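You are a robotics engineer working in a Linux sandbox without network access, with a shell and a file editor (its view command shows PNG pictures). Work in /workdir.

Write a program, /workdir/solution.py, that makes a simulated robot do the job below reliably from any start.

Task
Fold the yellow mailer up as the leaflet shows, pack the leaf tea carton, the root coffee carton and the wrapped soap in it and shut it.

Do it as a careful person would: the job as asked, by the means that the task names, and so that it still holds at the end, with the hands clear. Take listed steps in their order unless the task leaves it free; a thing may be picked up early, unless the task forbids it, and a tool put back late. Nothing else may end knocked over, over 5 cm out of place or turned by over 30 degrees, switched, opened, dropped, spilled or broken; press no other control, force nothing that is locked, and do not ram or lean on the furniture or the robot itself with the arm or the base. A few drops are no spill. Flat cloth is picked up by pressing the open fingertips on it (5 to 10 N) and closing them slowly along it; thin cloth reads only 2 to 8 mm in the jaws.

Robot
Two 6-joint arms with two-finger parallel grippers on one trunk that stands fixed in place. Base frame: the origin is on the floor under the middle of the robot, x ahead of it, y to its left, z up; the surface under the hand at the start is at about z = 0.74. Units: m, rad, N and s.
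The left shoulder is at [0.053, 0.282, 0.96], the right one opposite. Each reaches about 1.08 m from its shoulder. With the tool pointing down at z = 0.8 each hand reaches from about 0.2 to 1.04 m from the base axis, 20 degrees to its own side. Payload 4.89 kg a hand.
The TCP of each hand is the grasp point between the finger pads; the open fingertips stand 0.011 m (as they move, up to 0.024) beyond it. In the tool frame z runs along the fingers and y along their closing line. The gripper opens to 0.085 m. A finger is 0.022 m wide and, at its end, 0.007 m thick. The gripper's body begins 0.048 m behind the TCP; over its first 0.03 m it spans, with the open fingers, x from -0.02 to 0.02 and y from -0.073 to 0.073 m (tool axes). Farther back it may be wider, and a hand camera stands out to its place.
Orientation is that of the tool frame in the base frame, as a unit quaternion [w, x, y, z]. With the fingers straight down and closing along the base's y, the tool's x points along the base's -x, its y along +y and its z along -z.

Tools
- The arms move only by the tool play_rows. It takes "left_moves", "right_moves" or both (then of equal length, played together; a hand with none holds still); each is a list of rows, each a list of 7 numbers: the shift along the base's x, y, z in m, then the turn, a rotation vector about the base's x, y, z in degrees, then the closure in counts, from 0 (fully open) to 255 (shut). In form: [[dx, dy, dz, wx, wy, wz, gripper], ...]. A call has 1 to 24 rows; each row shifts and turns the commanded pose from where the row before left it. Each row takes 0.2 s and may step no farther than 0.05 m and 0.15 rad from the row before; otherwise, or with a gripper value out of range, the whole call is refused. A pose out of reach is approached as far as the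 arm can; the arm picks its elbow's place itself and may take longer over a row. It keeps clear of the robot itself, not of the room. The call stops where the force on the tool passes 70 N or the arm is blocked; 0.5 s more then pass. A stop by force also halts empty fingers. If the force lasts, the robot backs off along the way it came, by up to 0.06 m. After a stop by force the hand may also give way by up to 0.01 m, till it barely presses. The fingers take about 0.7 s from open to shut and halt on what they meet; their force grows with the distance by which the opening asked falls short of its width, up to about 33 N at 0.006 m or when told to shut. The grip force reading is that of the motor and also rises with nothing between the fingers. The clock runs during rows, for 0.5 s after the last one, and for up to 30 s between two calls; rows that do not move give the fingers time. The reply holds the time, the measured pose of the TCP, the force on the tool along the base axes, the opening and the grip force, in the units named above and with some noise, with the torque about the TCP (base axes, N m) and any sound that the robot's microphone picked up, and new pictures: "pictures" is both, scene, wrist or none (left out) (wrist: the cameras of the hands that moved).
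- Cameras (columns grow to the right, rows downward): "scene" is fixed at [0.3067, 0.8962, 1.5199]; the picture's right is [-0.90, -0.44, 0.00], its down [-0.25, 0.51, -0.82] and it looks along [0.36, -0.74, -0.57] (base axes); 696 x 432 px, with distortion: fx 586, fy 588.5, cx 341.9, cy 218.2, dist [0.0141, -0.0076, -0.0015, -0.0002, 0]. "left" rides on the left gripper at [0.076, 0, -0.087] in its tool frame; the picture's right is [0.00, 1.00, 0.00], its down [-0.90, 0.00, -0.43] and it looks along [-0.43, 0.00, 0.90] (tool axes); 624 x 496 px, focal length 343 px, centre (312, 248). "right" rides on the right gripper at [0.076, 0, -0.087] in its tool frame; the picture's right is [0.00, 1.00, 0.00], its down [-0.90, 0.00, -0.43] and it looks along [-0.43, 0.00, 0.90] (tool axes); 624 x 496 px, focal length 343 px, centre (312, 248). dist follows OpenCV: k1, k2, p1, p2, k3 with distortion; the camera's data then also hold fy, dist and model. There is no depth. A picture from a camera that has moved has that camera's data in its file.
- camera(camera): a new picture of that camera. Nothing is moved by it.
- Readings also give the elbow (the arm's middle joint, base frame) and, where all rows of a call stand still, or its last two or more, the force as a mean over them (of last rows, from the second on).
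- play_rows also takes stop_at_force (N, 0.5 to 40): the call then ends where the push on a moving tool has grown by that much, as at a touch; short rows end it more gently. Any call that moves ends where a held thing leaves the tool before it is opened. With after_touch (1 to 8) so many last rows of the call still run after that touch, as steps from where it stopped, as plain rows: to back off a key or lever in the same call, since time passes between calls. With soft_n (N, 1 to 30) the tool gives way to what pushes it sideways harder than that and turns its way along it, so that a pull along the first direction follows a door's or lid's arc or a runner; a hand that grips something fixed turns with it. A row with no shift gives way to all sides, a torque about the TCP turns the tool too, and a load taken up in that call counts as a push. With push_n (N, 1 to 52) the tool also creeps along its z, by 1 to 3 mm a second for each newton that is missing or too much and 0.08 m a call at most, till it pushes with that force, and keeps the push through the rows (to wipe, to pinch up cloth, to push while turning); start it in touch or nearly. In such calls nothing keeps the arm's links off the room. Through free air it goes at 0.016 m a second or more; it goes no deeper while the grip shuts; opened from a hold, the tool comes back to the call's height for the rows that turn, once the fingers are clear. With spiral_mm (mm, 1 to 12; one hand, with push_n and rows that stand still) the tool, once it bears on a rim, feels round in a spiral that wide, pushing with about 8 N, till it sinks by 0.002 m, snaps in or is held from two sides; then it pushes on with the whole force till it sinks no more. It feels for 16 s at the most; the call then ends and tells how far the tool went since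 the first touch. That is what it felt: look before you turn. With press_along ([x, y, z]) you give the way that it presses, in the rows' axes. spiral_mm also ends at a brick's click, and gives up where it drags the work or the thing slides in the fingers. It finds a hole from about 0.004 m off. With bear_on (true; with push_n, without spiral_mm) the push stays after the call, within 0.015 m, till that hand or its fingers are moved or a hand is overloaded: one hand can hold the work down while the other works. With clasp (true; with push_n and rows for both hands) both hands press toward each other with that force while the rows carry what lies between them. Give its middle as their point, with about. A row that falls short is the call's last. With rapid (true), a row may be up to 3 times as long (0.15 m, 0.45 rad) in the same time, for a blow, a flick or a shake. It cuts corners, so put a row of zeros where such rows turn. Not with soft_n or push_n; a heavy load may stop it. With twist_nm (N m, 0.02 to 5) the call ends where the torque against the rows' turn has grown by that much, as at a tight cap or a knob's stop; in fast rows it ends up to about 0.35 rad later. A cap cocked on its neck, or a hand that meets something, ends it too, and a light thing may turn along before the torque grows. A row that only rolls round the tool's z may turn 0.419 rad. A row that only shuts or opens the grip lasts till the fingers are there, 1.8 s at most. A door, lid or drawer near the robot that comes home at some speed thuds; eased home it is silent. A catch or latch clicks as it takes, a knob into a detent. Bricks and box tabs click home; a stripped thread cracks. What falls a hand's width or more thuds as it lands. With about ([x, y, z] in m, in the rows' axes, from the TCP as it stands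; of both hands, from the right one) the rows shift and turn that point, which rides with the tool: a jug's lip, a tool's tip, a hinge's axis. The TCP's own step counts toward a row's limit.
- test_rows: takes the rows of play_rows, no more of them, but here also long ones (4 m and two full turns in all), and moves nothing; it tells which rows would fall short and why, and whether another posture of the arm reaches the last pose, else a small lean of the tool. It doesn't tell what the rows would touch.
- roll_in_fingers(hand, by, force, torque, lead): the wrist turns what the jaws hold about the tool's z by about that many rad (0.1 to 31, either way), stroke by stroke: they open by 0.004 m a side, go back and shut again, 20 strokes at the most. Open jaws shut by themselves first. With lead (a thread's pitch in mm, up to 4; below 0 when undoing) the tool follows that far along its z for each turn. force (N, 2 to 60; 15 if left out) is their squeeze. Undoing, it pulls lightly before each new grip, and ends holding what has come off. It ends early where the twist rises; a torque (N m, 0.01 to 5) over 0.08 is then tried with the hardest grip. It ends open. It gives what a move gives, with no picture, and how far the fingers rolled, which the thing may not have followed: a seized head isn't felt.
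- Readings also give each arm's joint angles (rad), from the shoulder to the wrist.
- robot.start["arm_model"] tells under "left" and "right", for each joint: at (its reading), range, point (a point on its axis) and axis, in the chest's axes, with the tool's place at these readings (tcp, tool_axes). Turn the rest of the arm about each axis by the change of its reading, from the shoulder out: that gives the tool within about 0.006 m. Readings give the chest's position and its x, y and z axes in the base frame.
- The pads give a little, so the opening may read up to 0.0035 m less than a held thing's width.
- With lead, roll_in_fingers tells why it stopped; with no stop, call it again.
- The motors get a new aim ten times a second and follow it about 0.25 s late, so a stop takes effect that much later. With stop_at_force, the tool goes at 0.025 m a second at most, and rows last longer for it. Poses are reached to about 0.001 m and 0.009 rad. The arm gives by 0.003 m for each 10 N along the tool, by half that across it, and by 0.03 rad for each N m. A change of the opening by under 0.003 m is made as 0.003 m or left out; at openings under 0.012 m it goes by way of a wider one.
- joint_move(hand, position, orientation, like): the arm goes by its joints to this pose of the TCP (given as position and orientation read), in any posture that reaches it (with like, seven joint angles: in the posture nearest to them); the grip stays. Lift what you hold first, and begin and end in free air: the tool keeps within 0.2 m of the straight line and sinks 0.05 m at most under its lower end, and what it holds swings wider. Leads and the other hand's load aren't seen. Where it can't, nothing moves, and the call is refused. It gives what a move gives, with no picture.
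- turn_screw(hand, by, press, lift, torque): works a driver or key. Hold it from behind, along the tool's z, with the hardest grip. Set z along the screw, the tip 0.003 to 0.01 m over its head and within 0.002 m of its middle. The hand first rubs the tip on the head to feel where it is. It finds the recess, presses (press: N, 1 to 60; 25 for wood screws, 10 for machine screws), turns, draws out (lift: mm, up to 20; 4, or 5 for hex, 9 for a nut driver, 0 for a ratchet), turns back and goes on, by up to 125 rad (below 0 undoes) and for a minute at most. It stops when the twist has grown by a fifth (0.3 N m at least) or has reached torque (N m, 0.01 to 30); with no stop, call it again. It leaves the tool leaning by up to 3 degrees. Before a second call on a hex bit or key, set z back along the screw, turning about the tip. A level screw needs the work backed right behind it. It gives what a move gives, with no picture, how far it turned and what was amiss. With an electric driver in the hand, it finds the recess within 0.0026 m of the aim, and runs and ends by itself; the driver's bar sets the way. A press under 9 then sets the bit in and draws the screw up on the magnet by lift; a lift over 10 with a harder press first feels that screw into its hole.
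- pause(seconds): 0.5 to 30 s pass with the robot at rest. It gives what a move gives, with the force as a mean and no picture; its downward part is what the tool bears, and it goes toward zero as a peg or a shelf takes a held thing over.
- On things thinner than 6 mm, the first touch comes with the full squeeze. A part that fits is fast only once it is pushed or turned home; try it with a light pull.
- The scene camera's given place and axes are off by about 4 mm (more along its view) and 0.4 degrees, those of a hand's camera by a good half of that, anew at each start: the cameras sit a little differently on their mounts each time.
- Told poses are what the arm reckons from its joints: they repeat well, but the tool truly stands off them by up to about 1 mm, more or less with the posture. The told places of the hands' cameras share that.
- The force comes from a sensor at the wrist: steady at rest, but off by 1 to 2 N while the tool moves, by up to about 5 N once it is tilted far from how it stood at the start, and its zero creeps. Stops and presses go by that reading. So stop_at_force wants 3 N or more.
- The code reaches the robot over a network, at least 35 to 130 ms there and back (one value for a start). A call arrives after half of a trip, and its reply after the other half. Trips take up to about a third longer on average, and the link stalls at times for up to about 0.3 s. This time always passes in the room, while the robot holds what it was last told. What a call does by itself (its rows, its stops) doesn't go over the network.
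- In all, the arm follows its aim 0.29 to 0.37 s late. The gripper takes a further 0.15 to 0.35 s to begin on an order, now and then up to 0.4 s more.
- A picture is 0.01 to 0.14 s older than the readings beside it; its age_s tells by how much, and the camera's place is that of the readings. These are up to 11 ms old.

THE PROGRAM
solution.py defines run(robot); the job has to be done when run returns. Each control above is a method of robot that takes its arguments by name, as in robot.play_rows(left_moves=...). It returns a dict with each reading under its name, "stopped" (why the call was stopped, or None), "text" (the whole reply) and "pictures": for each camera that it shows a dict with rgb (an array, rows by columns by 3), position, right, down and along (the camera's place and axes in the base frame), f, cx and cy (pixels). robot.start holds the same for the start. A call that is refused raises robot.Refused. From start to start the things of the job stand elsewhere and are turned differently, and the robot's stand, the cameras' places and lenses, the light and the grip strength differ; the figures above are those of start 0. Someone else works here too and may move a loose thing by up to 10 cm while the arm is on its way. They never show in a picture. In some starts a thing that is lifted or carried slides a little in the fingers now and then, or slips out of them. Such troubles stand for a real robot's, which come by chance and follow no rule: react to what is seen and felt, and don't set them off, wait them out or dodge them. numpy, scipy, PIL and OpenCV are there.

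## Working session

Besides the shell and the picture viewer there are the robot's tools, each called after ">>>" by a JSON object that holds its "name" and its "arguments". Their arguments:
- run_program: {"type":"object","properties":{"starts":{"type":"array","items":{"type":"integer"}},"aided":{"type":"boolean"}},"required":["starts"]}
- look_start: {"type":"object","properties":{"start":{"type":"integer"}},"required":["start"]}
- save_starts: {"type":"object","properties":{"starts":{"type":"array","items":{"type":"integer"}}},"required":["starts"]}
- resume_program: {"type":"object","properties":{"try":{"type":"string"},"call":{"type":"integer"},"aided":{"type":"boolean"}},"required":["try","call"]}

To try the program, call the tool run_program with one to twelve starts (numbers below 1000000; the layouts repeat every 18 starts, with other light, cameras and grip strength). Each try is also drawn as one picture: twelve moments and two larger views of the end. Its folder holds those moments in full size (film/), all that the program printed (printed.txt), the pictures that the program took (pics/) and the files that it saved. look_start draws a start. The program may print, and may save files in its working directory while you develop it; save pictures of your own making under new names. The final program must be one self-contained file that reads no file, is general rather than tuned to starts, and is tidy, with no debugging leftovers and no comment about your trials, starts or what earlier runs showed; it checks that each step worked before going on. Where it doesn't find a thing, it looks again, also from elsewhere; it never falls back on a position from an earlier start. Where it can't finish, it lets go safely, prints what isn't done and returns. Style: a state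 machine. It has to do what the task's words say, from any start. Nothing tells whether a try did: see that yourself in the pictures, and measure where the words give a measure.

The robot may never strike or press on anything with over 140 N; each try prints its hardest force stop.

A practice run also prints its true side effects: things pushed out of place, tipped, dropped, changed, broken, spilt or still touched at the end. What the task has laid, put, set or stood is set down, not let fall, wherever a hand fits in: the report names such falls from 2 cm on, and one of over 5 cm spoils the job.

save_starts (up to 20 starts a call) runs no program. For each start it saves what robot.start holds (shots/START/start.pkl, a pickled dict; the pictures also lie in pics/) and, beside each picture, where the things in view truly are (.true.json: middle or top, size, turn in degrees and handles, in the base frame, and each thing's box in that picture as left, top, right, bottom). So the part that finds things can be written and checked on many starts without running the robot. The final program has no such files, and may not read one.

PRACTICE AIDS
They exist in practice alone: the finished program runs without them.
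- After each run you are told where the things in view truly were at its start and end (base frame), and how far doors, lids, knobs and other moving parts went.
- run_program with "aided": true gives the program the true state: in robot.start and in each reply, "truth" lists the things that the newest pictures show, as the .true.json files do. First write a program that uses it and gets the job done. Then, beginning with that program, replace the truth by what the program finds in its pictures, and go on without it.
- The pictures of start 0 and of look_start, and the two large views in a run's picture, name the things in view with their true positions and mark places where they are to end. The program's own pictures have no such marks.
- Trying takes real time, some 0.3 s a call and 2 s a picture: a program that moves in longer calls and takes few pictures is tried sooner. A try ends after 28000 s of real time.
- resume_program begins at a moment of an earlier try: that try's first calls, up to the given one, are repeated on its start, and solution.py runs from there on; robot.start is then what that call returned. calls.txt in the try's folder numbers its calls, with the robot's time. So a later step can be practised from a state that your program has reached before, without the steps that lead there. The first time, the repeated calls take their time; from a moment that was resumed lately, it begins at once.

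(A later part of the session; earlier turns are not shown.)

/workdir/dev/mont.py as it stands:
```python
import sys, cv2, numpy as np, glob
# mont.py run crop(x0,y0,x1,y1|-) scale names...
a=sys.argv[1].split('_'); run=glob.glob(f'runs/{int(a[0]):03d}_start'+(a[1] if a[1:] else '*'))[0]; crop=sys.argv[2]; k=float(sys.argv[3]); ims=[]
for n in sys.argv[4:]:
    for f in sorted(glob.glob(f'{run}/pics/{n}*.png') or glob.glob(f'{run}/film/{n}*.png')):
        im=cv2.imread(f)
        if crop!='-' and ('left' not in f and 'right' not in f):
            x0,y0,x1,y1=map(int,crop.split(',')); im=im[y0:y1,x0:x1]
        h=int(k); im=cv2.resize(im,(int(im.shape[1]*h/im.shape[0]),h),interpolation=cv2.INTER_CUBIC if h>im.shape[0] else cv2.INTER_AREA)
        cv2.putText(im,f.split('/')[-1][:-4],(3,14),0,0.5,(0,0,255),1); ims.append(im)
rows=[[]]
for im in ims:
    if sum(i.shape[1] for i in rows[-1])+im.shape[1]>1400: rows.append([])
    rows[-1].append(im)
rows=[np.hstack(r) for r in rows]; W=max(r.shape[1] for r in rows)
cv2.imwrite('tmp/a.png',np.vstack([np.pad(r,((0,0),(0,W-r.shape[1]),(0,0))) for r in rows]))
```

>>> {"name": "run_program", "arguments": {"starts": [19,21,22,23,24,25,29,30], "aided": true}}

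```text
start 19: the program ran to its end; ended at 545 s after 340 calls; force stops 0; side effects: none; picture: runs/035_start19/film.png
truly, at the start (base frame, m): yellow mailer middle [0.756, 0.014, 0.741], turned -112.0 degrees; leaf tea carton middle [0.734, 0.343, 0.75], turned -10.0 degrees; yellow mailer inside top [0.76, 0.013, 0.743], turned -112.0 degrees; root coffee carton middle [0.711, -0.279, 0.75], turned 135.0 degrees; wrapped soap middle [0.805, -0.323, 0.749], turned 159.0 degrees; yellow mailer left front ear middle [0.725, 0.156, 0.741], turned to -0.0 degrees (shut 90.0, open 0.0); yellow mailer front wall middle [0.678, 0.046, 0.741], turned to 0.0 degrees (shut 90.0, open 0.0); yellow mailer left outer wall middle [0.805, 0.134, 0.741], turned to -0.0 degrees (shut 90.0, open 0.0); yellow mailer left wall top middle [0.818, 0.165, 0.741], turned to 0.0 degrees (shut 90.0, open 0.0); yellow mailer left inner wall middle [0.831, 0.196, 0.741], turned to 0.0 degrees (shut 90.0, open 0.0); crank knob middle [0.772, -0.475, 0.754], turned -90.0 degrees; yellow mailer right front ear middle [0.634, -0.064, 0.741], turned to -0.0 degrees (shut 90.0, open 0.0); mill drawer middle [0.753, -0.555, 0.758], turned -90.0 degrees; yellow mailer left back ear middle [0.878, 0.092, 0.741], turned to 0.0 degrees (shut 90.0, open 0.0); yellow mailer back wall middle [0.834, -0.018, 0.741], turned to -0.0 degrees (shut 90.0, open 0.0); knurled nut middle [0.862, -0.475, 0.748], turned -90.0 degrees
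truly, at the end (base frame, m): yellow mailer middle [0.674, 0.017, 0.741], turned -90.0 degrees; leaf tea carton middle [0.734, 0.343, 0.75], turned -10.0 degrees; yellow mailer inside top [0.678, 0.017, 0.743], turned -90.0 degrees; root coffee carton middle [0.711, -0.279, 0.75], turned 135.0 degrees; wrapped soap middle [0.805, -0.323, 0.749], turned 159.0 degrees; yellow mailer right lid wing middle [0.727, -0.092, 0.855], turned to 1.4 degrees (shut 90.0, open 0.0); yellow mailer left lid wing middle [0.724, 0.126, 0.855], turned to 9.3 degrees (shut 90.0, open 0.0); yellow mailer right wall top middle [0.674, -0.139, 0.756], turned to 115.0 degrees (shut 90.0, open 0.0); yellow mailer left wall top middle [0.674, 0.112, 0.803], turned to 83.8 degrees (shut 90.0, open 0.0); yellow mailer right inner wall middle [0.674, -0.108, 0.753], turned to 65.5 degrees (shut 90.0, open 0.0); yellow mailer right outer wall middle [0.674, -0.111, 0.747], turned to 10.8 degrees (shut 90.0, open 0.0); yellow mailer left outer wall middle [0.674, 0.116, 0.772], turned to 89.6 degrees (shut 90.0, open 0.0); yellow mailer left inner wall middle [0.674, 0.109, 0.773], turned to 95.5 degrees (shut 90.0, open 0.0); yellow mailer left front ear middle [0.644, 0.112, 0.77], turned to 89.5 degrees (shut 90.0, open 0.0); yellow mailer right back ear middle [0.705, -0.073, 0.771], turned to 100.6 degrees (shut 90.0, open 0.0); yellow mailer left back ear middle [0.705, 0.112, 0.771], turned to 89.5 degrees (shut 90.0, open 0.0)
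truly, parts that move: yellow mailer left front ear turns from 90 (shut) to 0 (open) degrees: -0 at the start, -49.1 to 157.9 on the way, 89.5 at the end; yellow mailer front wall turns from 90 (shut) to 0 (open) degrees: 0 at the start, -2.9 to 152.4 on the way, 90.5 at the end; yellow mailer left outer wall turns from 90 (shut) to 0 (open) degrees: -0 at the start, -0 to 90.2 on the way, 89.6 at the end; yellow mailer left wall top turns from 90 (shut) to 0 (open) degrees: 0 at the start, -0.1 to 98.6 on the way, 83.8 at the end; yellow mailer left inner wall turns from 90 (shut) to 0 (open) degrees: 0 at the start, 0 to 99.9 on the way, 95.5 at the end; yellow mailer right front ear turns from 90 (shut) to 0 (open) degrees: -0 at the start, -49.1 to 163.6 on the way, 100.6 at the end; yellow mailer left back ear turns from 90 (shut) to 0 (open) degrees: 0 at the start, -45.4 to 153.4 on the way, 89.5 at the end; yellow mailer back wall turns from 90 (shut) to 0 (open) degrees: -0 at the start, -0.3 to 151.3 on the way, 89.9 at the end
Setback while folding the ears in: the mailer is not where it was.
Setback while rolling the side walls in: the right outer wall stands at 50 degrees.
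Setback while rolling the side walls in: the right outer wall stands at 10 degrees.
Setback while rolling the side walls in: the right outer wall stands at 10 degrees.
Not done: rolling the side walls in; packing the goods; folding the lid's wings; folding the tuck flap; shutting the lid.

start 21: the program ran to its end; ended at 499 s after 312 calls; force stops 0; side effects: none; picture: runs/035_start21/film.png
truly, at the start (base frame, m): yellow mailer middle [0.772, -0.034, 0.741], turned -88.0 degrees; leaf tea carton middle [0.78, 0.273, 0.75], turned -63.0 degrees; yellow mailer inside top [0.776, -0.034, 0.743], turned -88.0 degrees; root coffee carton middle [0.719, -0.35, 0.75], turned 158.0 degrees; wrapped soap middle [0.848, -0.388, 0.749], turned -139.0 degrees; yellow mailer left inner wall middle [0.767, 0.162, 0.741], turned to 0.0 degrees (shut 90.0, open 0.0); yellow mailer left wall top middle [0.768, 0.129, 0.741], turned to 0.0 degrees (shut 90.0, open 0.0); yellow mailer left front ear middle [0.686, 0.082, 0.741], turned to -0.0 degrees (shut 90.0, open 0.0); yellow mailer left outer wall middle [0.769, 0.095, 0.741], turned to -0.0 degrees (shut 90.0, open 0.0); crank knob middle [0.722, -0.525, 0.754], turned -90.0 degrees; yellow mailer left back ear middle [0.852, 0.087, 0.741], turned to 0.0 degrees (shut 90.0, open 0.0); mill drawer middle [0.703, -0.605, 0.758], turned -90.0 degrees; yellow mailer front wall middle [0.688, -0.037, 0.741], turned to 0.0 degrees (shut 90.0, open 0.0); knurled nut middle [0.812, -0.525, 0.748], turned -90.0 degrees; yellow mailer right inner wall middle [0.778, -0.23, 0.741], turned to 0.0 degrees (shut 90.0, open 0.0); yellow mailer right front ear middle [0.693, -0.155, 0.741], turned to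 -0.0 degrees (shut 90.0, open 0.0)
truly, at the end (base frame, m): yellow mailer middle [0.622, -0.037, 0.741], turned -91.0 degrees; leaf tea carton middle [0.78, 0.273, 0.75], turned -63.0 degrees; yellow mailer inside top [0.626, -0.037, 0.743], turned -91.0 degrees; root coffee carton middle [0.719, -0.35, 0.75], turned 158.0 degrees; wrapped soap middle [0.848, -0.388, 0.749], turned -139.0 degrees; yellow mailer left lid wing middle [0.684, 0.071, 0.855], turned to 1.3 degrees (shut 90.0, open 0.0); yellow mailer right lid wing middle [0.672, -0.146, 0.856], turned to 22.1 degrees (shut 90.0, open 0.0); yellow mailer left inner wall middle [0.625, 0.159, 0.742], turned to 0.1 degrees (shut 90.0, open 0.0); yellow mailer right wall top middle [0.619, -0.183, 0.784], turned to 40.5 degrees (shut 90.0, open 0.0); yellow mailer right inner wall middle [0.62, -0.157, 0.803], turned to 69.0 degrees (shut 90.0, open 0.0); yellow mailer left wall top middle [0.624, 0.126, 0.742], turned to -0.1 degrees (shut 90.0, open 0.0); yellow mailer right outer wall middle [0.62, -0.159, 0.761], turned to 40.2 degrees (shut 90.0, open 0.0); yellow mailer left outer wall middle [0.624, 0.092, 0.742], turned to 0.0 degrees (shut 90.0, open 0.0); yellow mailer left back ear middle [0.655, 0.059, 0.772], turned to 85.3 degrees (shut 90.0, open 0.0); yellow mailer left front ear middle [0.591, 0.055, 0.772], turned to 96.9 degrees (shut 90.0, open 0.0); yellow mailer right back ear middle [0.652, -0.134, 0.772], turned to 85.8 degrees (shut 90.0, open 0.0)
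truly, parts that move: yellow mailer left inner wall turns from 90 (shut) to 0 (open) degrees: 0 at the start, 0 to 0.1 on the way, 0.1 at the end; yellow mailer left wall top turns from 90 (shut) to 0 (open) degrees: 0 at the start, -0.1 to 0.1 on the way, -0.1 at the end; yellow mailer left front ear turns from 90 (shut) to 0 (open) degrees: -0 at the start, -41.2 to 169.7 on the way, 96.9 at the end; yellow mailer left outer wall turns from 90 (shut) to 0 (open) degrees: -0 at the start, -0 to 0.9 on the way, 0 at the end; yellow mailer left back ear turns from 90 (shut) to 0 (open) degrees: 0 at the start, -17 to 150.1 on the way, 85.3 at the end; yellow mailer front wall turns from 90 (shut) to 0 (open) degrees: 0 at the start, -2.9 to 150.3 on the way, 86.4 at the end; yellow mailer right inner wall turns from 90 (shut) to 0 (open) degrees: 0 at the start, 0 to 122.5 on the way, 69 at the end; yellow mailer right front ear turns from 90 (shut) to 0 (open) degrees: -0 at the start, -41.2 to 157.1 on the way, 85.4 at the end
Setback while rolling the side walls in: the right outer wall stands at 52 degrees.
Setback while rolling the side walls in: the right outer wall stands at 42 degrees.
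Setback while rolling the side walls in: the right outer wall stands at 40 degrees.
Not done: rolling the side walls in; packing the goods; folding the lid's wings; folding the tuck flap; shutting the lid.

start 22: the program ran to its end; ended at 637 s after 420 calls; force stops 0; side effects: none; picture: runs/035_start22/film.png
truly, at the start (base frame, m): yellow mailer middle [0.714, 0.123, 0.741], turned -88.0 degrees; leaf tea carton middle [0.867, 0.416, 0.75], turned -123.0 degrees; yellow mailer inside top [0.718, 0.123, 0.743], turned -88.0 degrees; root coffee carton middle [0.709, -0.184, 0.75], turned 143.0 degrees; wrapped soap middle [0.832, -0.109, 0.749], turned -17.0 degrees; yellow mailer left inner wall middle [0.708, 0.319, 0.741], turned to 0.0 degrees (shut 90.0, open 0.0); yellow mailer left wall top middle [0.709, 0.285, 0.741], turned to 0.0 degrees (shut 90.0, open 0.0); yellow mailer left front ear middle [0.627, 0.239, 0.741], turned to -0.0 degrees (shut 90.0, open 0.0); yellow mailer left outer wall middle [0.71, 0.252, 0.741], turned to -0.0 degrees (shut 90.0, open 0.0); yellow mailer left back ear middle [0.793, 0.244, 0.741], turned to 0.0 degrees (shut 90.0, open 0.0); yellow mailer right front ear middle [0.634, 0.002, 0.741], turned to -0.0 degrees (shut 90.0, open 0.0); yellow mailer front wall middle [0.629, 0.12, 0.741], turned to 0.0 degrees (shut 90.0, open 0.0); yellow mailer right inner wall middle [0.719, -0.073, 0.741], turned to 0.0 degrees (shut 90.0, open 0.0); yellow mailer right wall top middle [0.718, -0.04, 0.741], turned to 0.0 degrees (shut 90.0, open 0.0); yellow mailer left lid wing middle [0.878, 0.237, 0.741], turned to 0.0 degrees (shut 90.0, open 0.0); yellow mailer right outer wall middle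 [0.717, -0.006, 0.741], turned to -0.0 degrees (shut 90.0, open 0.0)
truly, at the end (base frame, m): yellow mailer middle [0.673, 0.116, 0.741], turned -90.0 degrees; yellow mailer left wall top middle [0.674, 0.211, 0.803], turned to 86.3 degrees (shut 90.0, open 0.0); yellow mailer right wall top middle [0.672, 0.021, 0.803], turned to 86.8 degrees (shut 90.0, open 0.0); yellow mailer left outer wall middle [0.674, 0.215, 0.772], turned to 89.6 degrees (shut 90.0, open 0.0); yellow mailer right outer wall middle [0.672, 0.018, 0.772], turned to 89.5 degrees (shut 90.0, open 0.0); yellow mailer left inner wall middle [0.674, 0.208, 0.773], turned to 93.1 degrees (shut 90.0, open 0.0); yellow mailer left lid wing middle [0.675, 0.202, 0.778], turned to 93.3 degrees (shut 90.0, open 0.0); yellow mailer right inner wall middle [0.672, 0.025, 0.773], turned to 92.5 degrees (shut 90.0, open 0.0); yellow mailer right lid wing middle [0.673, 0.03, 0.778], turned to 91.2 degrees (shut 90.0, open 0.0); crank knob middle [0.722, -0.325, 0.754], turned -90.0 degrees; yellow mailer lid middle [0.673, 0.116, 0.8], turned to 91.3 degrees (shut 90.0, open 0.0); yellow mailer front wall middle [0.618, 0.117, 0.772], turned to 89.2 degrees (shut 90.0, open 0.0); yellow mailer back wall middle [0.726, 0.116, 0.772], turned to 91.2 degrees (shut 90.0, open 0.0); knurled nut middle [0.812, -0.325, 0.748], turned -90.0 degrees; mill drawer middle [0.703, -0.405, 0.758], turned -90.0 degrees; mill hopper middle [0.897, -0.38, 0.765], turned -90.0 degrees
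truly, parts that move: yellow mailer left inner wall turns from 90 (shut) to 0 (open) degrees: 0 at the start, 0 to 109.8 on the way, 93.1 at the end; yellow mailer left wall top turns from 90 (shut) to 0 (open) degrees: 0 at the start, -0.1 to 98 on the way, 86.3 at the end; yellow mailer left front ear turns from 90 (shut) to 0 (open) degrees: -0 at the start, -47.7 to 160.6 on the way, 89.5 at the end; yellow mailer left outer wall turns from 90 (shut) to 0 (open) degrees: -0 at the start, -0 to 90.2 on the way, 89.6 at the end; yellow mailer left back ear turns from 90 (shut) to 0 (open) degrees: 0 at the start, -48.3 to 151.5 on the way, 89.5 at the end; yellow mailer right front ear turns from 90 (shut) to 0 (open) degrees: -0 at the start, -47.7 to 155.3 on the way, 89.5 at the end; yellow mailer front wall turns from 90 (shut) to 0 (open) degrees: 0 at the start, -2.7 to 152 on the way, 89.2 at the end; yellow mailer right inner wall turns from 90 (shut) to 0 (open) degrees: 0 at the start, 0 to 106.7 on the way, 92.5 at the end
Setback while folding the ears in: the mailer is not where it was.
The mailer is folded, packed and shut.

start 23: the program ran to its end; ended at 601 s after 404 calls; force stops 0; side effects: none; picture: runs/035_start23/film.png
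truly, at the start (base frame, m): yellow mailer middle [0.76, 0.002, 0.741], turned -72.0 degrees; leaf tea carton middle [0.758, 0.307, 0.75], turned -98.0 degrees; yellow mailer inside top [0.764, 0.003, 0.743], turned -72.0 degrees; root coffee carton middle [0.929, -0.233, 0.75], turned 178.0 degrees; wrapped soap middle [0.811, -0.297, 0.749], turned 84.0 degrees; yellow mailer left front ear middle [0.644, 0.089, 0.741], turned to -0.0 degrees (shut 90.0, open 0.0); yellow mailer left inner wall middle [0.699, 0.189, 0.741], turned to 0.0 degrees (shut 90.0, open 0.0); yellow mailer left wall top middle [0.709, 0.157, 0.741], turned to 0.0 degrees (shut 90.0, open 0.0); yellow mailer left outer wall middle [0.72, 0.125, 0.741], turned to -0.0 degrees (shut 90.0, open 0.0); yellow mailer front wall middle [0.68, -0.024, 0.741], turned to 0.0 degrees (shut 90.0, open 0.0); yellow mailer left back ear middle [0.802, 0.141, 0.741], turned to 0.0 degrees (shut 90.0, open 0.0); crank knob middle [0.722, -0.425, 0.754], turned -90.0 degrees; yellow mailer right front ear middle [0.718, -0.136, 0.741], turned to -0.0 degrees (shut 90.0, open 0.0); mill drawer middle [0.703, -0.505, 0.758], turned -90.0 degrees; yellow mailer right inner wall middle [0.821, -0.184, 0.741], turned to 0.0 degrees (shut 90.0, open 0.0); yellow mailer right wall top middle [0.81, -0.153, 0.741], turned to 0.0 degrees (shut 90.0, open 0.0)
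truly, at the end (base frame, m): yellow mailer middle [0.643, -0.043, 0.741], turned -106.0 degrees; leaf tea carton middle [0.663, 0.015, 0.753], turned -16.0 degrees; yellow mailer inside top [0.646, -0.044, 0.743], turned -106.0 degrees; root coffee carton middle [0.628, -0.098, 0.753], turned 164.0 degrees; wrapped soap middle [0.647, -0.042, 0.752], turned -17.0 degrees; yellow mailer left lid wing middle [0.719, 0.049, 0.855], turned to 9.9 degrees (shut 90.0, open 0.0); yellow mailer left wall top middle [0.669, 0.049, 0.803], turned to 86.7 degrees (shut 90.0, open 0.0); yellow mailer left outer wall middle [0.67, 0.052, 0.772], turned to 89.6 degrees (shut 90.0, open 0.0); yellow mailer left inner wall middle [0.668, 0.045, 0.773], turned to 92.7 degrees (shut 90.0, open 0.0); yellow mailer left front ear middle [0.639, 0.057, 0.771], turned to 89.5 degrees (shut 90.0, open 0.0); yellow mailer right lid wing middle [0.662, -0.162, 0.855], turned to 2.4 degrees (shut 90.0, open 0.0); yellow mailer tuck flap middle [0.691, -0.057, 0.934], turned to -0.0 degrees (shut 90.0, open 0.0); yellow mailer lid middle [0.693, -0.057, 0.855], turned to 0.9 degrees (shut 90.0, open 0.0); yellow mailer front wall middle [0.59, -0.028, 0.772], turned to 89.5 degrees (shut 90.0, open 0.0); yellow mailer right wall top middle [0.617, -0.134, 0.803], turned to 84.3 degrees (shut 90.0, open 0.0); yellow mailer back wall middle [0.694, -0.057, 0.772], turned to 90.5 degrees (shut 90.0, open 0.0)
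truly, parts that move: yellow mailer left front ear turns from 90 (shut) to 0 (open) degrees: -0 at the start, -46.5 to 158.8 on the way, 89.5 at the end; yellow mailer left inner wall turns from 90 (shut) to 0 (open) degrees: 0 at the start, 0 to 108.6 on the way, 92.7 at the end; yellow mailer left wall top turns from 90 (shut) to 0 (open) degrees: 0 at the start, -0.1 to 98.7 on the way, 86.7 at the end; yellow mailer left outer wall turns from 90 (shut) to 0 (open) degrees: -0 at the start, -0 to 90.4 on the way, 89.6 at the end; yellow mailer front wall turns from 90 (shut) to 0 (open) degrees: 0 at the start, -3.1 to 151.7 on the way, 89.5 at the end; yellow mailer left back ear turns from 90 (shut) to 0 (open) degrees: 0 at the start, -43 to 152.4 on the way, 89.5 at the end; yellow mailer right front ear turns from 90 (shut) to 0 (open) degrees: -0 at the start, -46.5 to 158.3 on the way, 89.5 at the end; yellow mailer right inner wall turns from 90 (shut) to 0 (open) degrees: 0 at the start, 0 to 106.3 on the way, 95 at the end
Setback while folding the lid's wings: the right wing stands at 2 degrees.
Setback while folding the lid's wings: the fingers find nothing to bear on.
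Setback while folding the lid's wings: the fingers find nothing to bear on.
Not done: folding the lid's wings; folding the tuck flap; shutting the lid.

start 24: the program ran to its end; ended at 22 s after 18 calls; force stops 0; side effects: none; picture: runs/035_start24/film.png
truly, at the start (base frame, m): yellow mailer middle [0.776, 0.22, 0.741], turned -115.0 degrees; leaf tea carton middle [0.798, 0.549, 0.75], turned -77.0 degrees; yellow mailer inside top [0.78, 0.218, 0.743], turned -115.0 degrees; root coffee carton middle [0.914, -0.135, 0.75], turned -103.0 degrees; wrapped soap middle [0.787, -0.072, 0.749], turned 2.0 degrees; yellow mailer right inner wall middle [0.694, 0.041, 0.741], turned to 0.0 degrees (shut 90.0, open 0.0); yellow mailer right wall top middle [0.708, 0.071, 0.741], turned to 0.0 degrees (shut 90.0, open 0.0); yellow mailer right outer wall middle [0.722, 0.102, 0.741], turned to -0.0 degrees (shut 90.0, open 0.0); yellow mailer right front ear middle [0.651, 0.146, 0.741], turned to -0.0 degrees (shut 90.0, open 0.0); yellow mailer right back ear middle [0.802, 0.077, 0.741], turned to 0.0 degrees (shut 90.0, open 0.0); crank knob middle [0.772, -0.325, 0.754], turned -90.0 degrees; yellow mailer right lid wing middle [0.883, 0.05, 0.741], turned to 0.0 degrees (shut 90.0, open 0.0); yellow mailer front wall middle [0.699, 0.255, 0.741], turned to 0.0 degrees (shut 90.0, open 0.0); yellow mailer left front ear middle [0.75, 0.362, 0.741], turned to -0.0 degrees (shut 90.0, open 0.0); mill drawer middle [0.753, -0.405, 0.758], turned -90.0 degrees; knurled nut middle [0.862, -0.325, 0.748], turned -90.0 degrees
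truly, at the end (base frame, m): yellow mailer middle [0.776, 0.22, 0.741], turned -115.0 degrees; leaf tea carton middle [0.798, 0.549, 0.75], turned -77.0 degrees; yellow mailer inside top [0.78, 0.218, 0.743], turned -115.0 degrees; root coffee carton middle [0.914, -0.135, 0.75], turned -103.0 degrees; wrapped soap middle [0.787, -0.072, 0.749], turned 2.0 degrees; yellow mailer right back ear middle [0.802, 0.077, 0.741], turned to 0.0 degrees (shut 90.0, open 0.0); yellow mailer right wall top middle [0.708, 0.071, 0.741], turned to 0.0 degrees (shut 90.0, open 0.0); yellow mailer right outer wall middle [0.722, 0.102, 0.741], turned to -0.0 degrees (shut 90.0, open 0.0); yellow mailer right inner wall middle [0.694, 0.041, 0.741], turned to 0.0 degrees (shut 90.0, open 0.0); yellow mailer right lid wing middle [0.883, 0.05, 0.741], turned to 0.0 degrees (shut 90.0, open 0.0); yellow mailer back wall middle [0.853, 0.184, 0.741], turned to -0.0 degrees (shut 90.0, open 0.0); yellow mailer right front ear middle [0.651, 0.146, 0.741], turned to -0.0 degrees (shut 90.0, open 0.0); yellow mailer lid middle [0.928, 0.15, 0.741], turned to -0.0 degrees (shut 90.0, open 0.0); yellow mailer front wall middle [0.699, 0.255, 0.741], turned to 0.0 degrees (shut 90.0, open 0.0); yellow mailer tuck flap middle [1.0, 0.117, 0.741], turned to -0.0 degrees (shut 90.0, open 0.0); yellow mailer left back ear middle [0.901, 0.293, 0.741], turned to 0.0 degrees (shut 90.0, open 0.0)
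truly, parts that move: yellow mailer right inner wall turns from 90 (shut) to 0 (open) degrees: 0 at the start, 0 to 0 on the way, 0 at the end; yellow mailer right wall top turns from 90 (shut) to 0 (open) degrees: 0 at the start, 0 to 0 on the way, 0 at the end; yellow mailer right outer wall turns from 90 (shut) to 0 (open) degrees: -0 at the start, -0 to -0 on the way, -0 at the end; yellow mailer right front ear turns from 90 (shut) to 0 (open) degrees: -0 at the start, -0 to -0 on the way, -0 at the end; yellow mailer right back ear turns from 90 (shut) to 0 (open) degrees: 0 at the start, 0 to 0 on the way, 0 at the end; yellow mailer right lid wing turns from 90 (shut) to 0 (open) degrees: 0 at the start, 0 to 0 on the way, 0 at the end; yellow mailer front wall turns from 90 (shut) to 0 (open) degrees: 0 at the start, 0 to 0 on the way, 0 at the end; yellow mailer left front ear turns from 90 (shut) to 0 (open) degrees: -0 at the start, -0 to -0 on the way, -0 at the end
Setback while finding the mailer, the goods and the table's edge: the arm could not finish its move (out of reach).
Setback while finding the mailer, the goods and the table's edge: the arm could not finish its move (out of reach).
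Setback while finding the mailer, the goods and the table's edge: the arm could not finish its move (out of reach).
Not done: finding the mailer, the goods and the table's edge; making room for the blank; raising the back wall; raising the front wall; folding the ears in; rolling the side walls in; packing the goods; folding the lid's wings; folding the tuck flap; shutting the lid.

start 25: the program ran to its end; ended at 181 s after 149 calls; force stops 0; side effects: none; picture: runs/035_start25/film.png
truly, at the start (base frame, m): yellow mailer middle [0.782, -0.031, 0.741], turned -90.0 degrees; leaf tea carton middle [0.649, 0.2, 0.75], turned -147.0 degrees; yellow mailer inside top [0.786, -0.031, 0.743], turned -90.0 degrees; root coffee carton middle [0.659, -0.32, 0.75], turned -73.0 degrees; wrapped soap middle [0.975, -0.256, 0.749], turned -53.0 degrees; yellow mailer left front ear middle [0.698, 0.087, 0.741], turned to -0.0 degrees (shut 90.0, open 0.0); yellow mailer left inner wall middle [0.781, 0.165, 0.741], turned to 0.0 degrees (shut 90.0, open 0.0); yellow mailer left wall top middle [0.781, 0.132, 0.741], turned to 0.0 degrees (shut 90.0, open 0.0); crank knob middle [0.722, -0.525, 0.754], turned -90.0 degrees; yellow mailer left outer wall middle [0.781, 0.098, 0.741], turned to -0.0 degrees (shut 90.0, open 0.0); yellow mailer right front ear middle [0.7, -0.15, 0.741], turned to -0.0 degrees (shut 90.0, open 0.0); yellow mailer right inner wall middle [0.783, -0.227, 0.741], turned to 0.0 degrees (shut 90.0, open 0.0); yellow mailer right wall top middle [0.783, -0.194, 0.741], turned to 0.0 degrees (shut 90.0, open 0.0); mill drawer middle [0.703, -0.605, 0.758], turned -90.0 degrees; yellow mailer front wall middle [0.698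, -0.032, 0.741], turned to 0.0 degrees (shut 90.0, open 0.0); yellow mailer right outer wall middle [0.783, -0.16, 0.741], turned to -0.0 degrees (shut 90.0, open 0.0)
truly, at the end (base frame, m): yellow mailer middle [0.653, -0.026, 0.742], turned -87.0 degrees; leaf tea carton middle [0.658, 0.259, 0.75], turned 180.0 degrees; yellow mailer inside top [0.657, -0.025, 0.743], turned -87.0 degrees; root coffee carton middle [0.659, -0.32, 0.75], turned -73.0 degrees; wrapped soap middle [0.975, -0.256, 0.749], turned -53.0 degrees; yellow mailer left inner wall middle [0.642, 0.17, 0.742], turned to 0.0 degrees (shut 90.0, open 0.0); yellow mailer right inner wall middle [0.664, -0.221, 0.742], turned to 0.1 degrees (shut 90.0, open 0.0); yellow mailer left wall top middle [0.644, 0.137, 0.742], turned to -0.0 degrees (shut 90.0, open 0.0); yellow mailer left lid wing middle [0.773, 0.091, 0.829], turned to 0.0 degrees (shut 90.0, open 0.0); yellow mailer right wall top middle [0.662, -0.188, 0.742], turned to -0.1 degrees (shut 90.0, open 0.0); yellow mailer left back ear middle [0.719, 0.097, 0.764], turned to 0.0 degrees (shut 90.0, open 0.0); yellow mailer left outer wall middle [0.646, 0.103, 0.742], turned to 0.1 degrees (shut 90.0, open 0.0); yellow mailer right lid wing middle [0.772, -0.121, 0.84], turned to 47.5 degrees (shut 90.0, open 0.0); yellow mailer right outer wall middle [0.66, -0.154, 0.742], turned to 0.0 degrees (shut 90.0, open 0.0); yellow mailer right back ear middle [0.732, -0.14, 0.764], turned to 0.0 degrees (shut 90.0, open 0.0); yellow mailer right front ear middle [0.577, -0.149, 0.741], turned to 0.0 degrees (shut 90.0, open 0.0)
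truly, parts that move: yellow mailer left front ear turns from 90 (shut) to 0 (open) degrees: -0 at the start, -0 to -0 on the way, 0 at the end; yellow mailer left inner wall turns from 90 (shut) to 0 (open) degrees: 0 at the start, 0 to 0.1 on the way, 0 at the end; yellow mailer left wall top turns from 90 (shut) to 0 (open) degrees: 0 at the start, -0.1 to 0 on the way, -0 at the end; yellow mailer left outer wall turns from 90 (shut) to 0 (open) degrees: -0 at the start, -0 to 0.2 on the way, 0.1 at the end; yellow mailer right front ear turns from 90 (shut) to 0 (open) degrees: -0 at the start, -0 to -0 on the way, 0 at the end; yellow mailer right inner wall turns from 90 (shut) to 0 (open) degrees: 0 at the start, 0 to 0.1 on the way, 0.1 at the end; yellow mailer right wall top turns from 90 (shut) to 0 (open) degrees: 0 at the start, -0.1 to 0 on the way, -0.1 at the end; yellow mailer front wall turns from 90 (shut) to 0 (open) degrees: 0 at the start, -3 to 0 on the way, -0.1 at the end
Setback while raising the back wall: the mailer is not to be found.
Setback while raising the back wall: the mailer is not to be found.
Setback while raising the back wall: the mailer is not to be found.
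Not done: raising the back wall; raising the front wall; folding the ears in; rolling the side walls in; packing the goods; folding the lid's wings; folding the tuck flap; shutting the lid.

start 29: the program ran to its end; ended at 669 s after 448 calls; force stops 0; side effects: none; picture: runs/035_start29/film.png
truly, at the start (base frame, m): yellow mailer middle [0.77, 0.107, 0.741], turned -118.0 degrees; leaf tea carton middle [0.735, 0.371, 0.75], turned 110.0 degrees; yellow mailer inside top [0.773, 0.105, 0.743], turned -118.0 degrees; root coffee carton middle [0.964, -0.152, 0.75], turned -48.0 degrees; wrapped soap middle [0.759, -0.144, 0.749], turned -89.0 degrees; yellow mailer front wall middle [0.695, 0.147, 0.741], turned to 0.0 degrees (shut 90.0, open 0.0); yellow mailer left front ear middle [0.753, 0.25, 0.741], turned to -0.0 degrees (shut 90.0, open 0.0); yellow mailer right inner wall middle [0.676, -0.066, 0.741], turned to 0.0 degrees (shut 90.0, open 0.0); yellow mailer right wall top middle [0.692, -0.037, 0.741], turned to 0.0 degrees (shut 90.0, open 0.0); yellow mailer right front ear middle [0.64, 0.042, 0.741], turned to -0.0 degrees (shut 90.0, open 0.0); yellow mailer right outer wall middle [0.708, -0.007, 0.741], turned to -0.0 degrees (shut 90.0, open 0.0); yellow mailer left outer wall middle [0.831, 0.22, 0.741], turned to -0.0 degrees (shut 90.0, open 0.0); yellow mailer left wall top middle [0.847, 0.25, 0.741], turned to 0.0 degrees (shut 90.0, open 0.0); yellow mailer left inner wall middle [0.863, 0.279, 0.741], turned to 0.0 degrees (shut 90.0, open 0.0); yellow mailer right back ear middle [0.786, -0.037, 0.741], turned to 0.0 degrees (shut 90.0, open 0.0)
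truly, at the end (base frame, m): yellow mailer middle [0.669, 0.07, 0.741], turned -122.0 degrees; leaf tea carton middle [0.703, 0.117, 0.753], turned 148.0 degrees; yellow mailer inside top [0.672, 0.068, 0.743], turned -122.0 degrees; root coffee carton middle [0.636, 0.022, 0.753], turned -35.0 degrees; wrapped soap middle [0.669, 0.069, 0.752], turned 147.0 degrees; yellow mailer right lid wing middle [0.652, -0.049, 0.855], turned to 1.9 degrees (shut 90.0, open 0.0); yellow mailer left wall top middle [0.72, 0.151, 0.803], turned to 83.5 degrees (shut 90.0, open 0.0); yellow mailer right wall top middle [0.618, -0.01, 0.803], turned to 82.0 degrees (shut 90.0, open 0.0); yellow mailer left lid wing middle [0.767, 0.137, 0.855], turned to 10.1 degrees (shut 90.0, open 0.0); yellow mailer left outer wall middle [0.722, 0.153, 0.772], turned to 89.6 degrees (shut 90.0, open 0.0); yellow mailer right outer wall middle [0.616, -0.013, 0.772], turned to 89.6 degrees (shut 90.0, open 0.0); yellow mailer left inner wall middle [0.718, 0.147, 0.773], turned to 95.7 degrees (shut 90.0, open 0.0); yellow mailer tuck flap middle [0.709, 0.045, 0.934], turned to -0.0 degrees (shut 90.0, open 0.0); yellow mailer right inner wall middle [0.62, -0.007, 0.773], turned to 97.3 degrees (shut 90.0, open 0.0); yellow mailer lid middle [0.711, 0.043, 0.855], turned to 1.5 degrees (shut 90.0, open 0.0); mill drawer middle [0.753, -0.455, 0.758], turned -90.0 degrees
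truly, parts that move: yellow mailer front wall turns from 90 (shut) to 0 (open) degrees: 0 at the start, -2.9 to 150.3 on the way, 89.5 at the end; yellow mailer left front ear turns from 90 (shut) to 0 (open) degrees: -0 at the start, -41.3 to 158.5 on the way, 89.5 at the end; yellow mailer right inner wall turns from 90 (shut) to 0 (open) degrees: 0 at the start, 0 to 108.5 on the way, 97.3 at the end; yellow mailer right wall top turns from 90 (shut) to 0 (open) degrees: 0 at the start, -0.1 to 98.5 on the way, 82 at the end; yellow mailer right front ear turns from 90 (shut) to 0 (open) degrees: -0 at the start, -41.3 to 162.8 on the way, 89.5 at the end; yellow mailer right outer wall turns from 90 (shut) to 0 (open) degrees: -0 at the start, -0 to 90.4 on the way, 89.6 at the end; yellow mailer left outer wall turns from 90 (shut) to 0 (open) degrees: -0 at the start, -0 to 90.2 on the way, 89.6 at the end; yellow mailer left wall top turns from 90 (shut) to 0 (open) degrees: 0 at the start, -0.1 to 97.8 on the way, 83.5 at the end
Setback while folding the lid's wings: the right wing stands at 2 degrees.
Setback while folding the lid's wings: the fingers find nothing to bear on.
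Setback while folding the lid's wings: the right wing stands at 0 degrees.
Not done: folding the lid's wings; folding the tuck flap; shutting the lid.

start 30: the program ran to its end; ended at 593 s after 395 calls; force stops 0; side effects: none; picture: runs/035_start30/film.png
truly, at the start (base frame, m): yellow mailer middle [0.746, -0.083, 0.741], turned -100.0 degrees; leaf tea carton middle [0.788, 0.2, 0.75], turned -14.0 degrees; yellow mailer inside top [0.75, -0.084, 0.743], turned -100.0 degrees; root coffee carton middle [0.694, -0.37, 0.75], turned 76.0 degrees; wrapped soap middle [0.904, -0.327, 0.749], turned -179.0 degrees; yellow mailer left front ear middle [0.685, 0.048, 0.741], turned to -0.0 degrees (shut 90.0, open 0.0); yellow mailer left inner wall middle [0.78, 0.11, 0.741], turned to 0.0 degrees (shut 90.0, open 0.0); yellow mailer left wall top middle [0.774, 0.077, 0.741], turned to 0.0 degrees (shut 90.0, open 0.0); yellow mailer left outer wall middle [0.768, 0.044, 0.741], turned to -0.0 degrees (shut 90.0, open 0.0); yellow mailer front wall middle [0.663, -0.068, 0.741], turned to 0.0 degrees (shut 90.0, open 0.0); yellow mailer right inner wall middle [0.711, -0.276, 0.741], turned to 0.0 degrees (shut 90.0, open 0.0); crank knob middle [0.722, -0.525, 0.754], turned -90.0 degrees; yellow mailer right front ear middle [0.643, -0.185, 0.741], turned to -0.0 degrees (shut 90.0, open 0.0); yellow mailer right wall top middle [0.717, -0.243, 0.741], turned to 0.0 degrees (shut 90.0, open 0.0); yellow mailer left back ear middle [0.848, 0.019, 0.741], turned to 0.0 degrees (shut 90.0, open 0.0); yellow mailer right outer wall middle [0.723, -0.21, 0.741], turned to -0.0 degrees (shut 90.0, open 0.0)
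truly, at the end (base frame, m): yellow mailer middle [0.619, -0.052, 0.741], turned -59.0 degrees; leaf tea carton middle [0.584, -0.003, 0.753], turned 34.0 degrees; yellow mailer inside top [0.622, -0.05, 0.743], turned -59.0 degrees; root coffee carton middle [0.653, -0.099, 0.753], turned 33.0 degrees; wrapped soap middle [0.621, -0.052, 0.752], turned -148.0 degrees; yellow mailer left lid wing middle [0.603, 0.066, 0.855], turned to 6.5 degrees (shut 90.0, open 0.0); yellow mailer right wall top middle [0.669, -0.133, 0.803], turned to 83.1 degrees (shut 90.0, open 0.0); yellow mailer right lid wing middle [0.714, -0.121, 0.855], turned to 13.1 degrees (shut 90.0, open 0.0); yellow mailer left wall top middle [0.569, 0.029, 0.803], turned to 81.4 degrees (shut 90.0, open 0.0); yellow mailer right outer wall middle [0.67, -0.136, 0.772], turned to 89.6 degrees (shut 90.0, open 0.0); yellow mailer left outer wall middle [0.568, 0.032, 0.772], turned to 89.6 degrees (shut 90.0, open 0.0); crank knob middle [0.722, -0.525, 0.754], turned -90.0 degrees; yellow mailer tuck flap middle [0.659, -0.027, 0.934], turned to -0.0 degrees (shut 90.0, open 0.0); yellow mailer left inner wall middle [0.571, 0.026, 0.774], turned to 97.9 degrees (shut 90.0, open 0.0); yellow mailer lid middle [0.662, -0.025, 0.855], turned to 1.5 degrees (shut 90.0, open 0.0); yellow mailer front wall middle [0.573, -0.08, 0.772], turned to 89.5 degrees (shut 90.0, open 0.0)
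truly, parts that move: yellow mailer left front ear turns from 90 (shut) to 0 (open) degrees: -0 at the start, -48.3 to 165.9 on the way, 89.5 at the end; yellow mailer left inner wall turns from 90 (shut) to 0 (open) degrees: 0 at the start, 0 to 105.3 on the way, 97.9 at the end; yellow mailer left wall top turns from 90 (shut) to 0 (open) degrees: 0 at the start, -0.1 to 98.9 on the way, 81.4 at the end; yellow mailer left outer wall turns from 90 (shut) to 0 (open) degrees: -0 at the start, -0 to 90.4 on the way, 89.6 at the end; yellow mailer front wall turns from 90 (shut) to 0 (open) degrees: 0 at the start, -2.9 to 152.2 on the way, 89.5 at the end; yellow mailer right inner wall turns from 90 (shut) to 0 (open) degrees: 0 at the start, 0 to 108.7 on the way, 96.2 at the end; yellow mailer right front ear turns from 90 (shut) to 0 (open) degrees: -0 at the start, -48.3 to 156.6 on the way, 89.5 at the end; yellow mailer right wall top turns from 90 (shut) to 0 (open) degrees: 0 at the start, -0.1 to 94.7 on the way, 83.1 at the end
Setback while folding the lid's wings: the left wing stands at 6 degrees.
Setback while folding the lid's wings: the fingers find nothing to bear on.
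Setback while folding the lid's wings: the left wing stands at 10 degrees.
Not done: folding the lid's wings; folding the tuck flap; shutting the lid.
```

```bash
cd /workdir; c(){ cut -c1-170 | sed 's/  */ /g; s/ g[0-9.]*//g'; }; for s in 19 21; do echo == $s; awk '/DONE EARS/,/FAILED SIDE/' runs/035_start$s/log.txt | grep -E "DONE|FIT| mv _side|FAILED" | sed 's/side_walls.*\/_/_/' | tail -14 | c; done; grep -B3 "FAILED EARS" runs/035_start19/log.txt runs/035_start22/log.txt | grep FIT | cut -c20- | c; tail -4 runs/035_start24/log.txt | c
```

```text
== 19
389s #254 FIT _track [672.3 17.7 -0. ] err [-0.6 1.3 0.2] share 0.66 moved [-0.4 2.7 0.1] back wall=90(88.0) front wall=88(88.0)
395s #255 mv _side_wall:1120 R[ -81.7 -199.9 -12.6] F[-0.5 0.6 0. ] w0.0
401s #256 mv _side_wall:1120 R[ 0.9 -135.1 84.9] F[-1.1 -0.1 0.6] w59.0
402s #257 mv _side_wall:1120 R[ 1. -127. 87.8] F[-0.2 -0.2 0.1] w59.0
407s #258 mv _side_wall:1121 R[ 1.1 -86.5 12.9] F[ 1.2 -1.7 3.1] w29.2
410s #259 mv _side_wall:1123 R[ 1.2 -90.9 12. ] F[-1.6 3.4 9.8] w21.6
414s #260 mv _side_wall:1124 R[ -6.5 -93.1 77.1] F[ 0.1 -0.7 -0.4] w0.0
416s #261 mv _side_wall:1128 R[ -6.9 -92.4 66.2] F[-5.7 -3.6 20.7] w0.0
417s #262 mv _side_wall:1128 R[ -7. -92.1 66. ] F[-5. -3.2 26.7] w0.0
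418s #263 mv _side_wall:1128 R[ -6.7 -91.5 66.1] F[-6.1 -3.6 30.7] w0.0
418s #264 mv _side_wall:1128 R[ -6.6 -91.1 66. ] F[-8.3 -2.3 36.9] w0.0
421s #265 mv _side_wall:1129 R[ -39.8 -218.2 150.3] F[ 0.1 0. -0.5] w0.0
427s #270 FIT _observe [673.4 15.7 -0.2] err [ 0.4 -0.6 -0.2] share 0.81 moved [ 1.1 -2. -0.2] back wall=90(None) front wall=88(None)
427s #270 FAILED SIDE_WALLS the right outer wall stands at 50 degrees
== 21
310s #197 mv _side_wall:1120 R[ -83. -202.5 -12.1] F[-0.1 -0.5 1.7] w0.0
316s #198 mv _side_wall:1120 R[ -0.5 -137.5 87.5] F[-3.2 -0.4 1.1] w59.2
318s #199 mv _side_wall:1120 R[ -0.8 -129.6 88.1] F[-2.3 -0.8 2.2] w59.5
323s #200 mv _side_wall:1121 R[ -0.4 -84.1 21.9] F[-2.9 8.4 17.6] w30.7
327s #201 mv _side_wall:1123 R[ -0.2 -93.9 14.2] F[-0.9 3.8 11.8] w11.2
330s #202 mv _side_wall:1124 R[ -8.5 -95. 78.4] F[-0.4 0.2 0.4] w0.0
332s #203 mv _side_wall:1128 R[ -8.4 -91.9 69.1] F[-4.5 3.3 23. ] w0.0
333s #204 mv _side_wall:1128 R[ -8.5 -90.7 68.5] F[-5.6 5.2 30.4] w0.0
334s #205 mv _side_wall:1128 R[ -8.5 -90.3 68.3] F[-6.2 6.2 36.3] w0.0
335s #206 mv _side_wall:1128 R[ -8.3 -90. 68.3] F[-8. 7.2 41.1] w0.0
338s #207 mv _side_wall:1129 R[ -40.4 -220. 150.8] F[0.1 0.5 0.2] w0.0
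345s #212 FIT _observe [622.3 -43.6 -0.7] err [ 1.3 -3.6 0.5] share 0.46 moved [ -0.2 -11.3 0.2] back wall=84(None) front wall=86(None)
345s #212 FIT _search_mailer [622.2 -43.6 -0.7] err [ 1.2 -3.6 0.5] share 0.46 moved [-5.2 -1.3 -2.4] back wall=84(None) front wall=86(None)
345s #212 FAILED SIDE_WALLS the right outer wall stands at 52 degrees
g.txt-172s #117 FIT ears/_once/_fold_ears/_slide/_track [678. 13.7 -0.1] err [-0. -0.3 -0.1] share 0.37 moved [ 6.2 -1.5 -0. ] back wall=85(None) front wall=75(None)
g.txt-167s #113 FIT ears/_once/_fold_ears/_slide/_track [626.9 119.4 0. ] err [ 0.3 -0.6 -0.3] share 0.40 moved [ 5.7 -0.5 0.1] back wall=86(None) front wall=85(None)
19s #16 mv survey:1019 L[ 19.6 169.7 372.7] F[0. 0.3 0.4] w85.3 R[ 7.8 -177.2 305.5] F[ 0.5 0.3 -0.1] w85.3 !!right hand out of reach, approached as far as the arm
19s #16 FAILED SURVEY the arm could not finish its move (out of reach)
20s #17 mv let_go:1207 R[ 6.6 -177.6 310.4] F[-0.1 0.3 -0.4] w85.3 !!right hand out of reach, approached as far as the arm can: row 3 (row 3: joint 3 at its end (1 
22s #18 mv let_go:1207 L[ 19.4 170.5 443.9] F[ 0.1 -0.3 0. ] w85.3
```

```bash
cd /workdir && c(){ cut -c1-170 | sed 's/  */ /g; s/ g[0-9.]*//g'; }; for r in runs/035_start{19,21,22,23,29,30} runs/034*; do echo == $r; grep "DONE EARS" $r/log.txt | c; awk '/DONE EARS/,/(FAILED|DONE) SIDE/' $r/log.txt | grep -E "_check_hold|mv _side_wall:(1121|1090|1123|1092)" | sed 's/side_walls.*\/_track [^]]*]//; s/moved[^]]*]//' | c; done; grep -E "FIT|mv survey" runs/035_start24/log.txt | head -4 | c;  python3 dev/mont.py 35_21 - 330 "$(grep -n -E 'camera' runs/035_start21/calls.txt | head -0)" >/dev/null 2>&1; sed -n 205,214p runs/035_start21/calls.txt | cut -c1-100
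```

```text
== runs/035_start19
313s #200 DONE EARS resume at 197 LBE=87 LFE=90 LW=10 RBE=86 RFE=93 RW=1
341s #229 FIT err [-0.2 0.8 -0.2] share 0.76 back wall=89(87.6) front wall=89(87.2)
359s #233 mv _side_wall:1121 L[ 1.6 86.7 16. ] F[ 1.7 -7. 5.4] w30.2
362s #234 mv _side_wall:1123 L[ 1.8 92.2 15.2] F[ -1.4 -12. 14. ] w15.5
389s #254 FIT err [-0.6 1.3 0.2] share 0.66 back wall=90(88.0) front wall=88(88.0)
407s #258 mv _side_wall:1121 R[ 1.1 -86.5 12.9] F[ 1.2 -1.7 3.1] w29.2
410s #259 mv _side_wall:1123 R[ 1.2 -90.9 12. ] F[-1.6 3.4 9.8] w21.6
== runs/035_start21
293s #184 DONE EARS resume at 181 LBE=86 LFE=97 LW=2 RBE=86 RW=20
304s #196 FIT err [ 0.4 -1.3 0.3] share 0.74 back wall=87(86.2) front wall=87(86.3)
323s #200 mv _side_wall:1121 R[ -0.4 -84.1 21.9] F[-2.9 8.4 17.6] w30.7
327s #201 mv _side_wall:1123 R[ -0.2 -93.9 14.2] F[-0.9 3.8 11.8] w11.2
== runs/035_start22
309s #197 DONE EARS resume at 194 LBE=86 LFE=91 LW=10 RBE=89 RFE=88 RW=1
322s #209 FIT err [ 0. -0.1 -0.2] share 0.79 back wall=89(88.6) front wall=87(86.3)
340s #213 mv _side_wall:1121 L[-1.3 87.1 13.9] F[ 0.4 -1.8 2.3] w28.5
343s #214 mv _side_wall:1123 L[-0.9 96. 11.8] F[0.8 3.4 8.9] w9.1
368s #233 FIT err [ 0.7 -0.6 0.1] share 0.76 back wall=88(88.0) front wall=88(88.0)
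386s #237 mv _side_wall:1121 R[ 2.2 -86.7 14.9] F[-0.4 2.5 3.2] w28.5
388s #238 mv _side_wall:1123 R[ 2.5 -94.8 12.9] F[ 0.4 -0.3 8.6] w9.1
== runs/035_start23
297s #182 DONE EARS resume at 179 LBE=87 LFE=91 LW=10 RBE=89
307s #193 FIT err [-1.4 0. -0.3] share 0.68 back wall=87(87.5) front wall=88(86.8)
325s #197 mv _side_wall:1121 L[-0.4 85.8 14.8] F[-0.6 -3.9 4.7] w27.9
328s #198 mv _side_wall:1123 L[ 0.3 95. 12.7] F[ 1.4 0.8 10.5] w9.3
374s #240 FIT err [ 1. -0.6 0.2] share 0.72 back wall=89(87.9) front wall=88(88.0)
392s #244 mv _side_wall:1121 R[ 0.1 -86.8 15.2] F[1.7 5.5 3.8] w28.8
394s #245 mv _side_wall:1123 R[ 0.4 -94.6 14.4] F[-1.9 3.9 11.9] w9.3
== runs/035_start29
343s #211 DONE EARS resume at 208 LBE=87 LFE=91 LW=10 RBE=86 RFE=93 RW=1
353s #222 FIT err [ 0.4 -1. 0.1] share 0.70 back wall=90(89.2) front wall=86(86.3)
372s #226 mv _side_wall:1121 L[-0.5 86.8 13.3] F[1.3 0.8 0.8] w28.5 !!stopped in row 20 (left hand): the held thing left the tool; the commanded pose is now the measure
373s #227 mv _side_wall:1121 L[-0.7 87.4 13.2] F[ 0.7 -2.4 -0.5] w27.5 R[ 5.6 -33.5 5.3] F[-3.1 3.4 20.6] w0.0
376s #228 mv _side_wall:1123 L[ 0.7 96. 11.9] F[1.3 3.1 8.5] w9.5
422s #270 FIT err [-0.7 1.4 0.5] share 0.63 back wall=88(88.0) front wall=89(88.0)
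441s #274 mv _side_wall:1121 R[ 0.3 -87.5 12.9] F[0.3 1.2 0.8] w28.0 !!stopped in row 20 (right hand): the held thing left the tool; the commanded pose is now the mea
442s #275 mv _side_wall:1121 L[ 5.8 31.9 4.5] F[-5.4 2.1 27.4] w0.0 R[ -0.1 -87.6 13.9] F[ 1.1 0.6 -0.5] w28.0
445s #276 mv _side_wall:1123 R[ -0.5 -96.7 12.3] F[-1.1 -3.6 6.5] w9.5
== runs/035_start30
290s #181 DONE EARS resume at 178 LBE=90 LFE=95 RBE=87 RFE=89 RW=13
301s #193 FIT err [-0. 0. -0.1] share 0.76 back wall=88(88.1) front wall=87(87.2)
318s #197 mv _side_wall:1121 R[ 0.5 -88.1 14.8] F[-0.5 1.7 2.4] w28.8
321s #198 mv _side_wall:1123 R[ 0.8 -95.1 12.9] F[-2.3 1.5 8.8] w9.6
347s #217 FIT err [-0.4 -0.4 -0.9] share 0.68 back wall=88(88.0) front wall=90(88.0)
365s #221 mv _side_wall:1121 L[ 0.8 86.2 14.4] F[ 1. -0.4 1.5] w28.4
369s #222 mv _side_wall:1123 L[ 0.6 95.8 12.7] F[-0.9 4. 10.5] w9.6
== runs/034_start18
306s #173 DONE EARS resume at 170 LBE=82 LFE=97 LW=1 RBE=86 RW=10
353s #203 mv _side_wall:1090 R[ 0.6 -86.7 15.9] F[1.1 3.8 4.7] w28.8
356s #204 mv _side_wall:1092 R[ 0.9 -94.2 13.8] F[0.3 4.7 9.3] w9.3
401s #225 mv _side_wall:1090 L[-1. 86.3 15.6] F[-1.5 -2.7 3.4] w29.1
404s #226 mv _side_wall:1092 L[-0.5 94.1 13.6] F[-3.1 -1.2 11.5] w9.6
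== runs/034_start20
329s #190 DONE EARS resume at 187 LBE=86 LFE=90 LW=11 RBE=86 RW=1
358s #203 mv _side_wall:1090 L[-0.6 86.8 14.4] F[-1.4 -2.2 4. ] w28.3
361s #204 mv _side_wall:1092 L[-0.3 94.9 12.4] F[-1.9 1.3 9.2] w9.6
407s #225 mv _side_wall:1090 R[ 0.3 -87.2 15.6] F[-0.6 3.9 3.4] w28.3
410s #226 mv _side_wall:1092 R[ 0.9 -95.6 13. ] F[-1.5 0.5 9.5] w9.1
0s #3 FIT survey/_search_mailer [776.3 218. -24.8] err [ 0.3 -1.6 -0.2] share 0.80 moved [1.3 3. 0.2]
6s #4 mv survey:1019 L[ 19.5 170.1 300.1] F[ 0. -0.1 0.1] w85.3 R[ 8.7 -176.8 297.1] F[-0.3 -0.3 0.3] w85.3 !!right hand out of reach, approached as far as the ar
9s #9 FIT survey/_search_mailer [776.7 217.5 -24.9] err [ 0.7 -2.1 -0.3] share 0.81 moved [ 1.7 -2.5 0.1]
12s #10 mv survey:1019 L[ 19.1 171. 336.1] F[0.3 0.2 0.1] w85.3 R[ 7.6 -176.5 302. ] F[ 0.3 -0.3 -0.7] w85.3 !!right hand out of reach, approached as far as the arm
205 334.1 s play_rows
206 335.1 s play_rows
207 337.7 s play_rows
208 340.5 s play_rows
209 345.1 s play_rows
210 345.2 s camera
211 345.3 s camera
212 345.4 s camera
213 347.9 s play_rows
214 350.1 s play_rows
```

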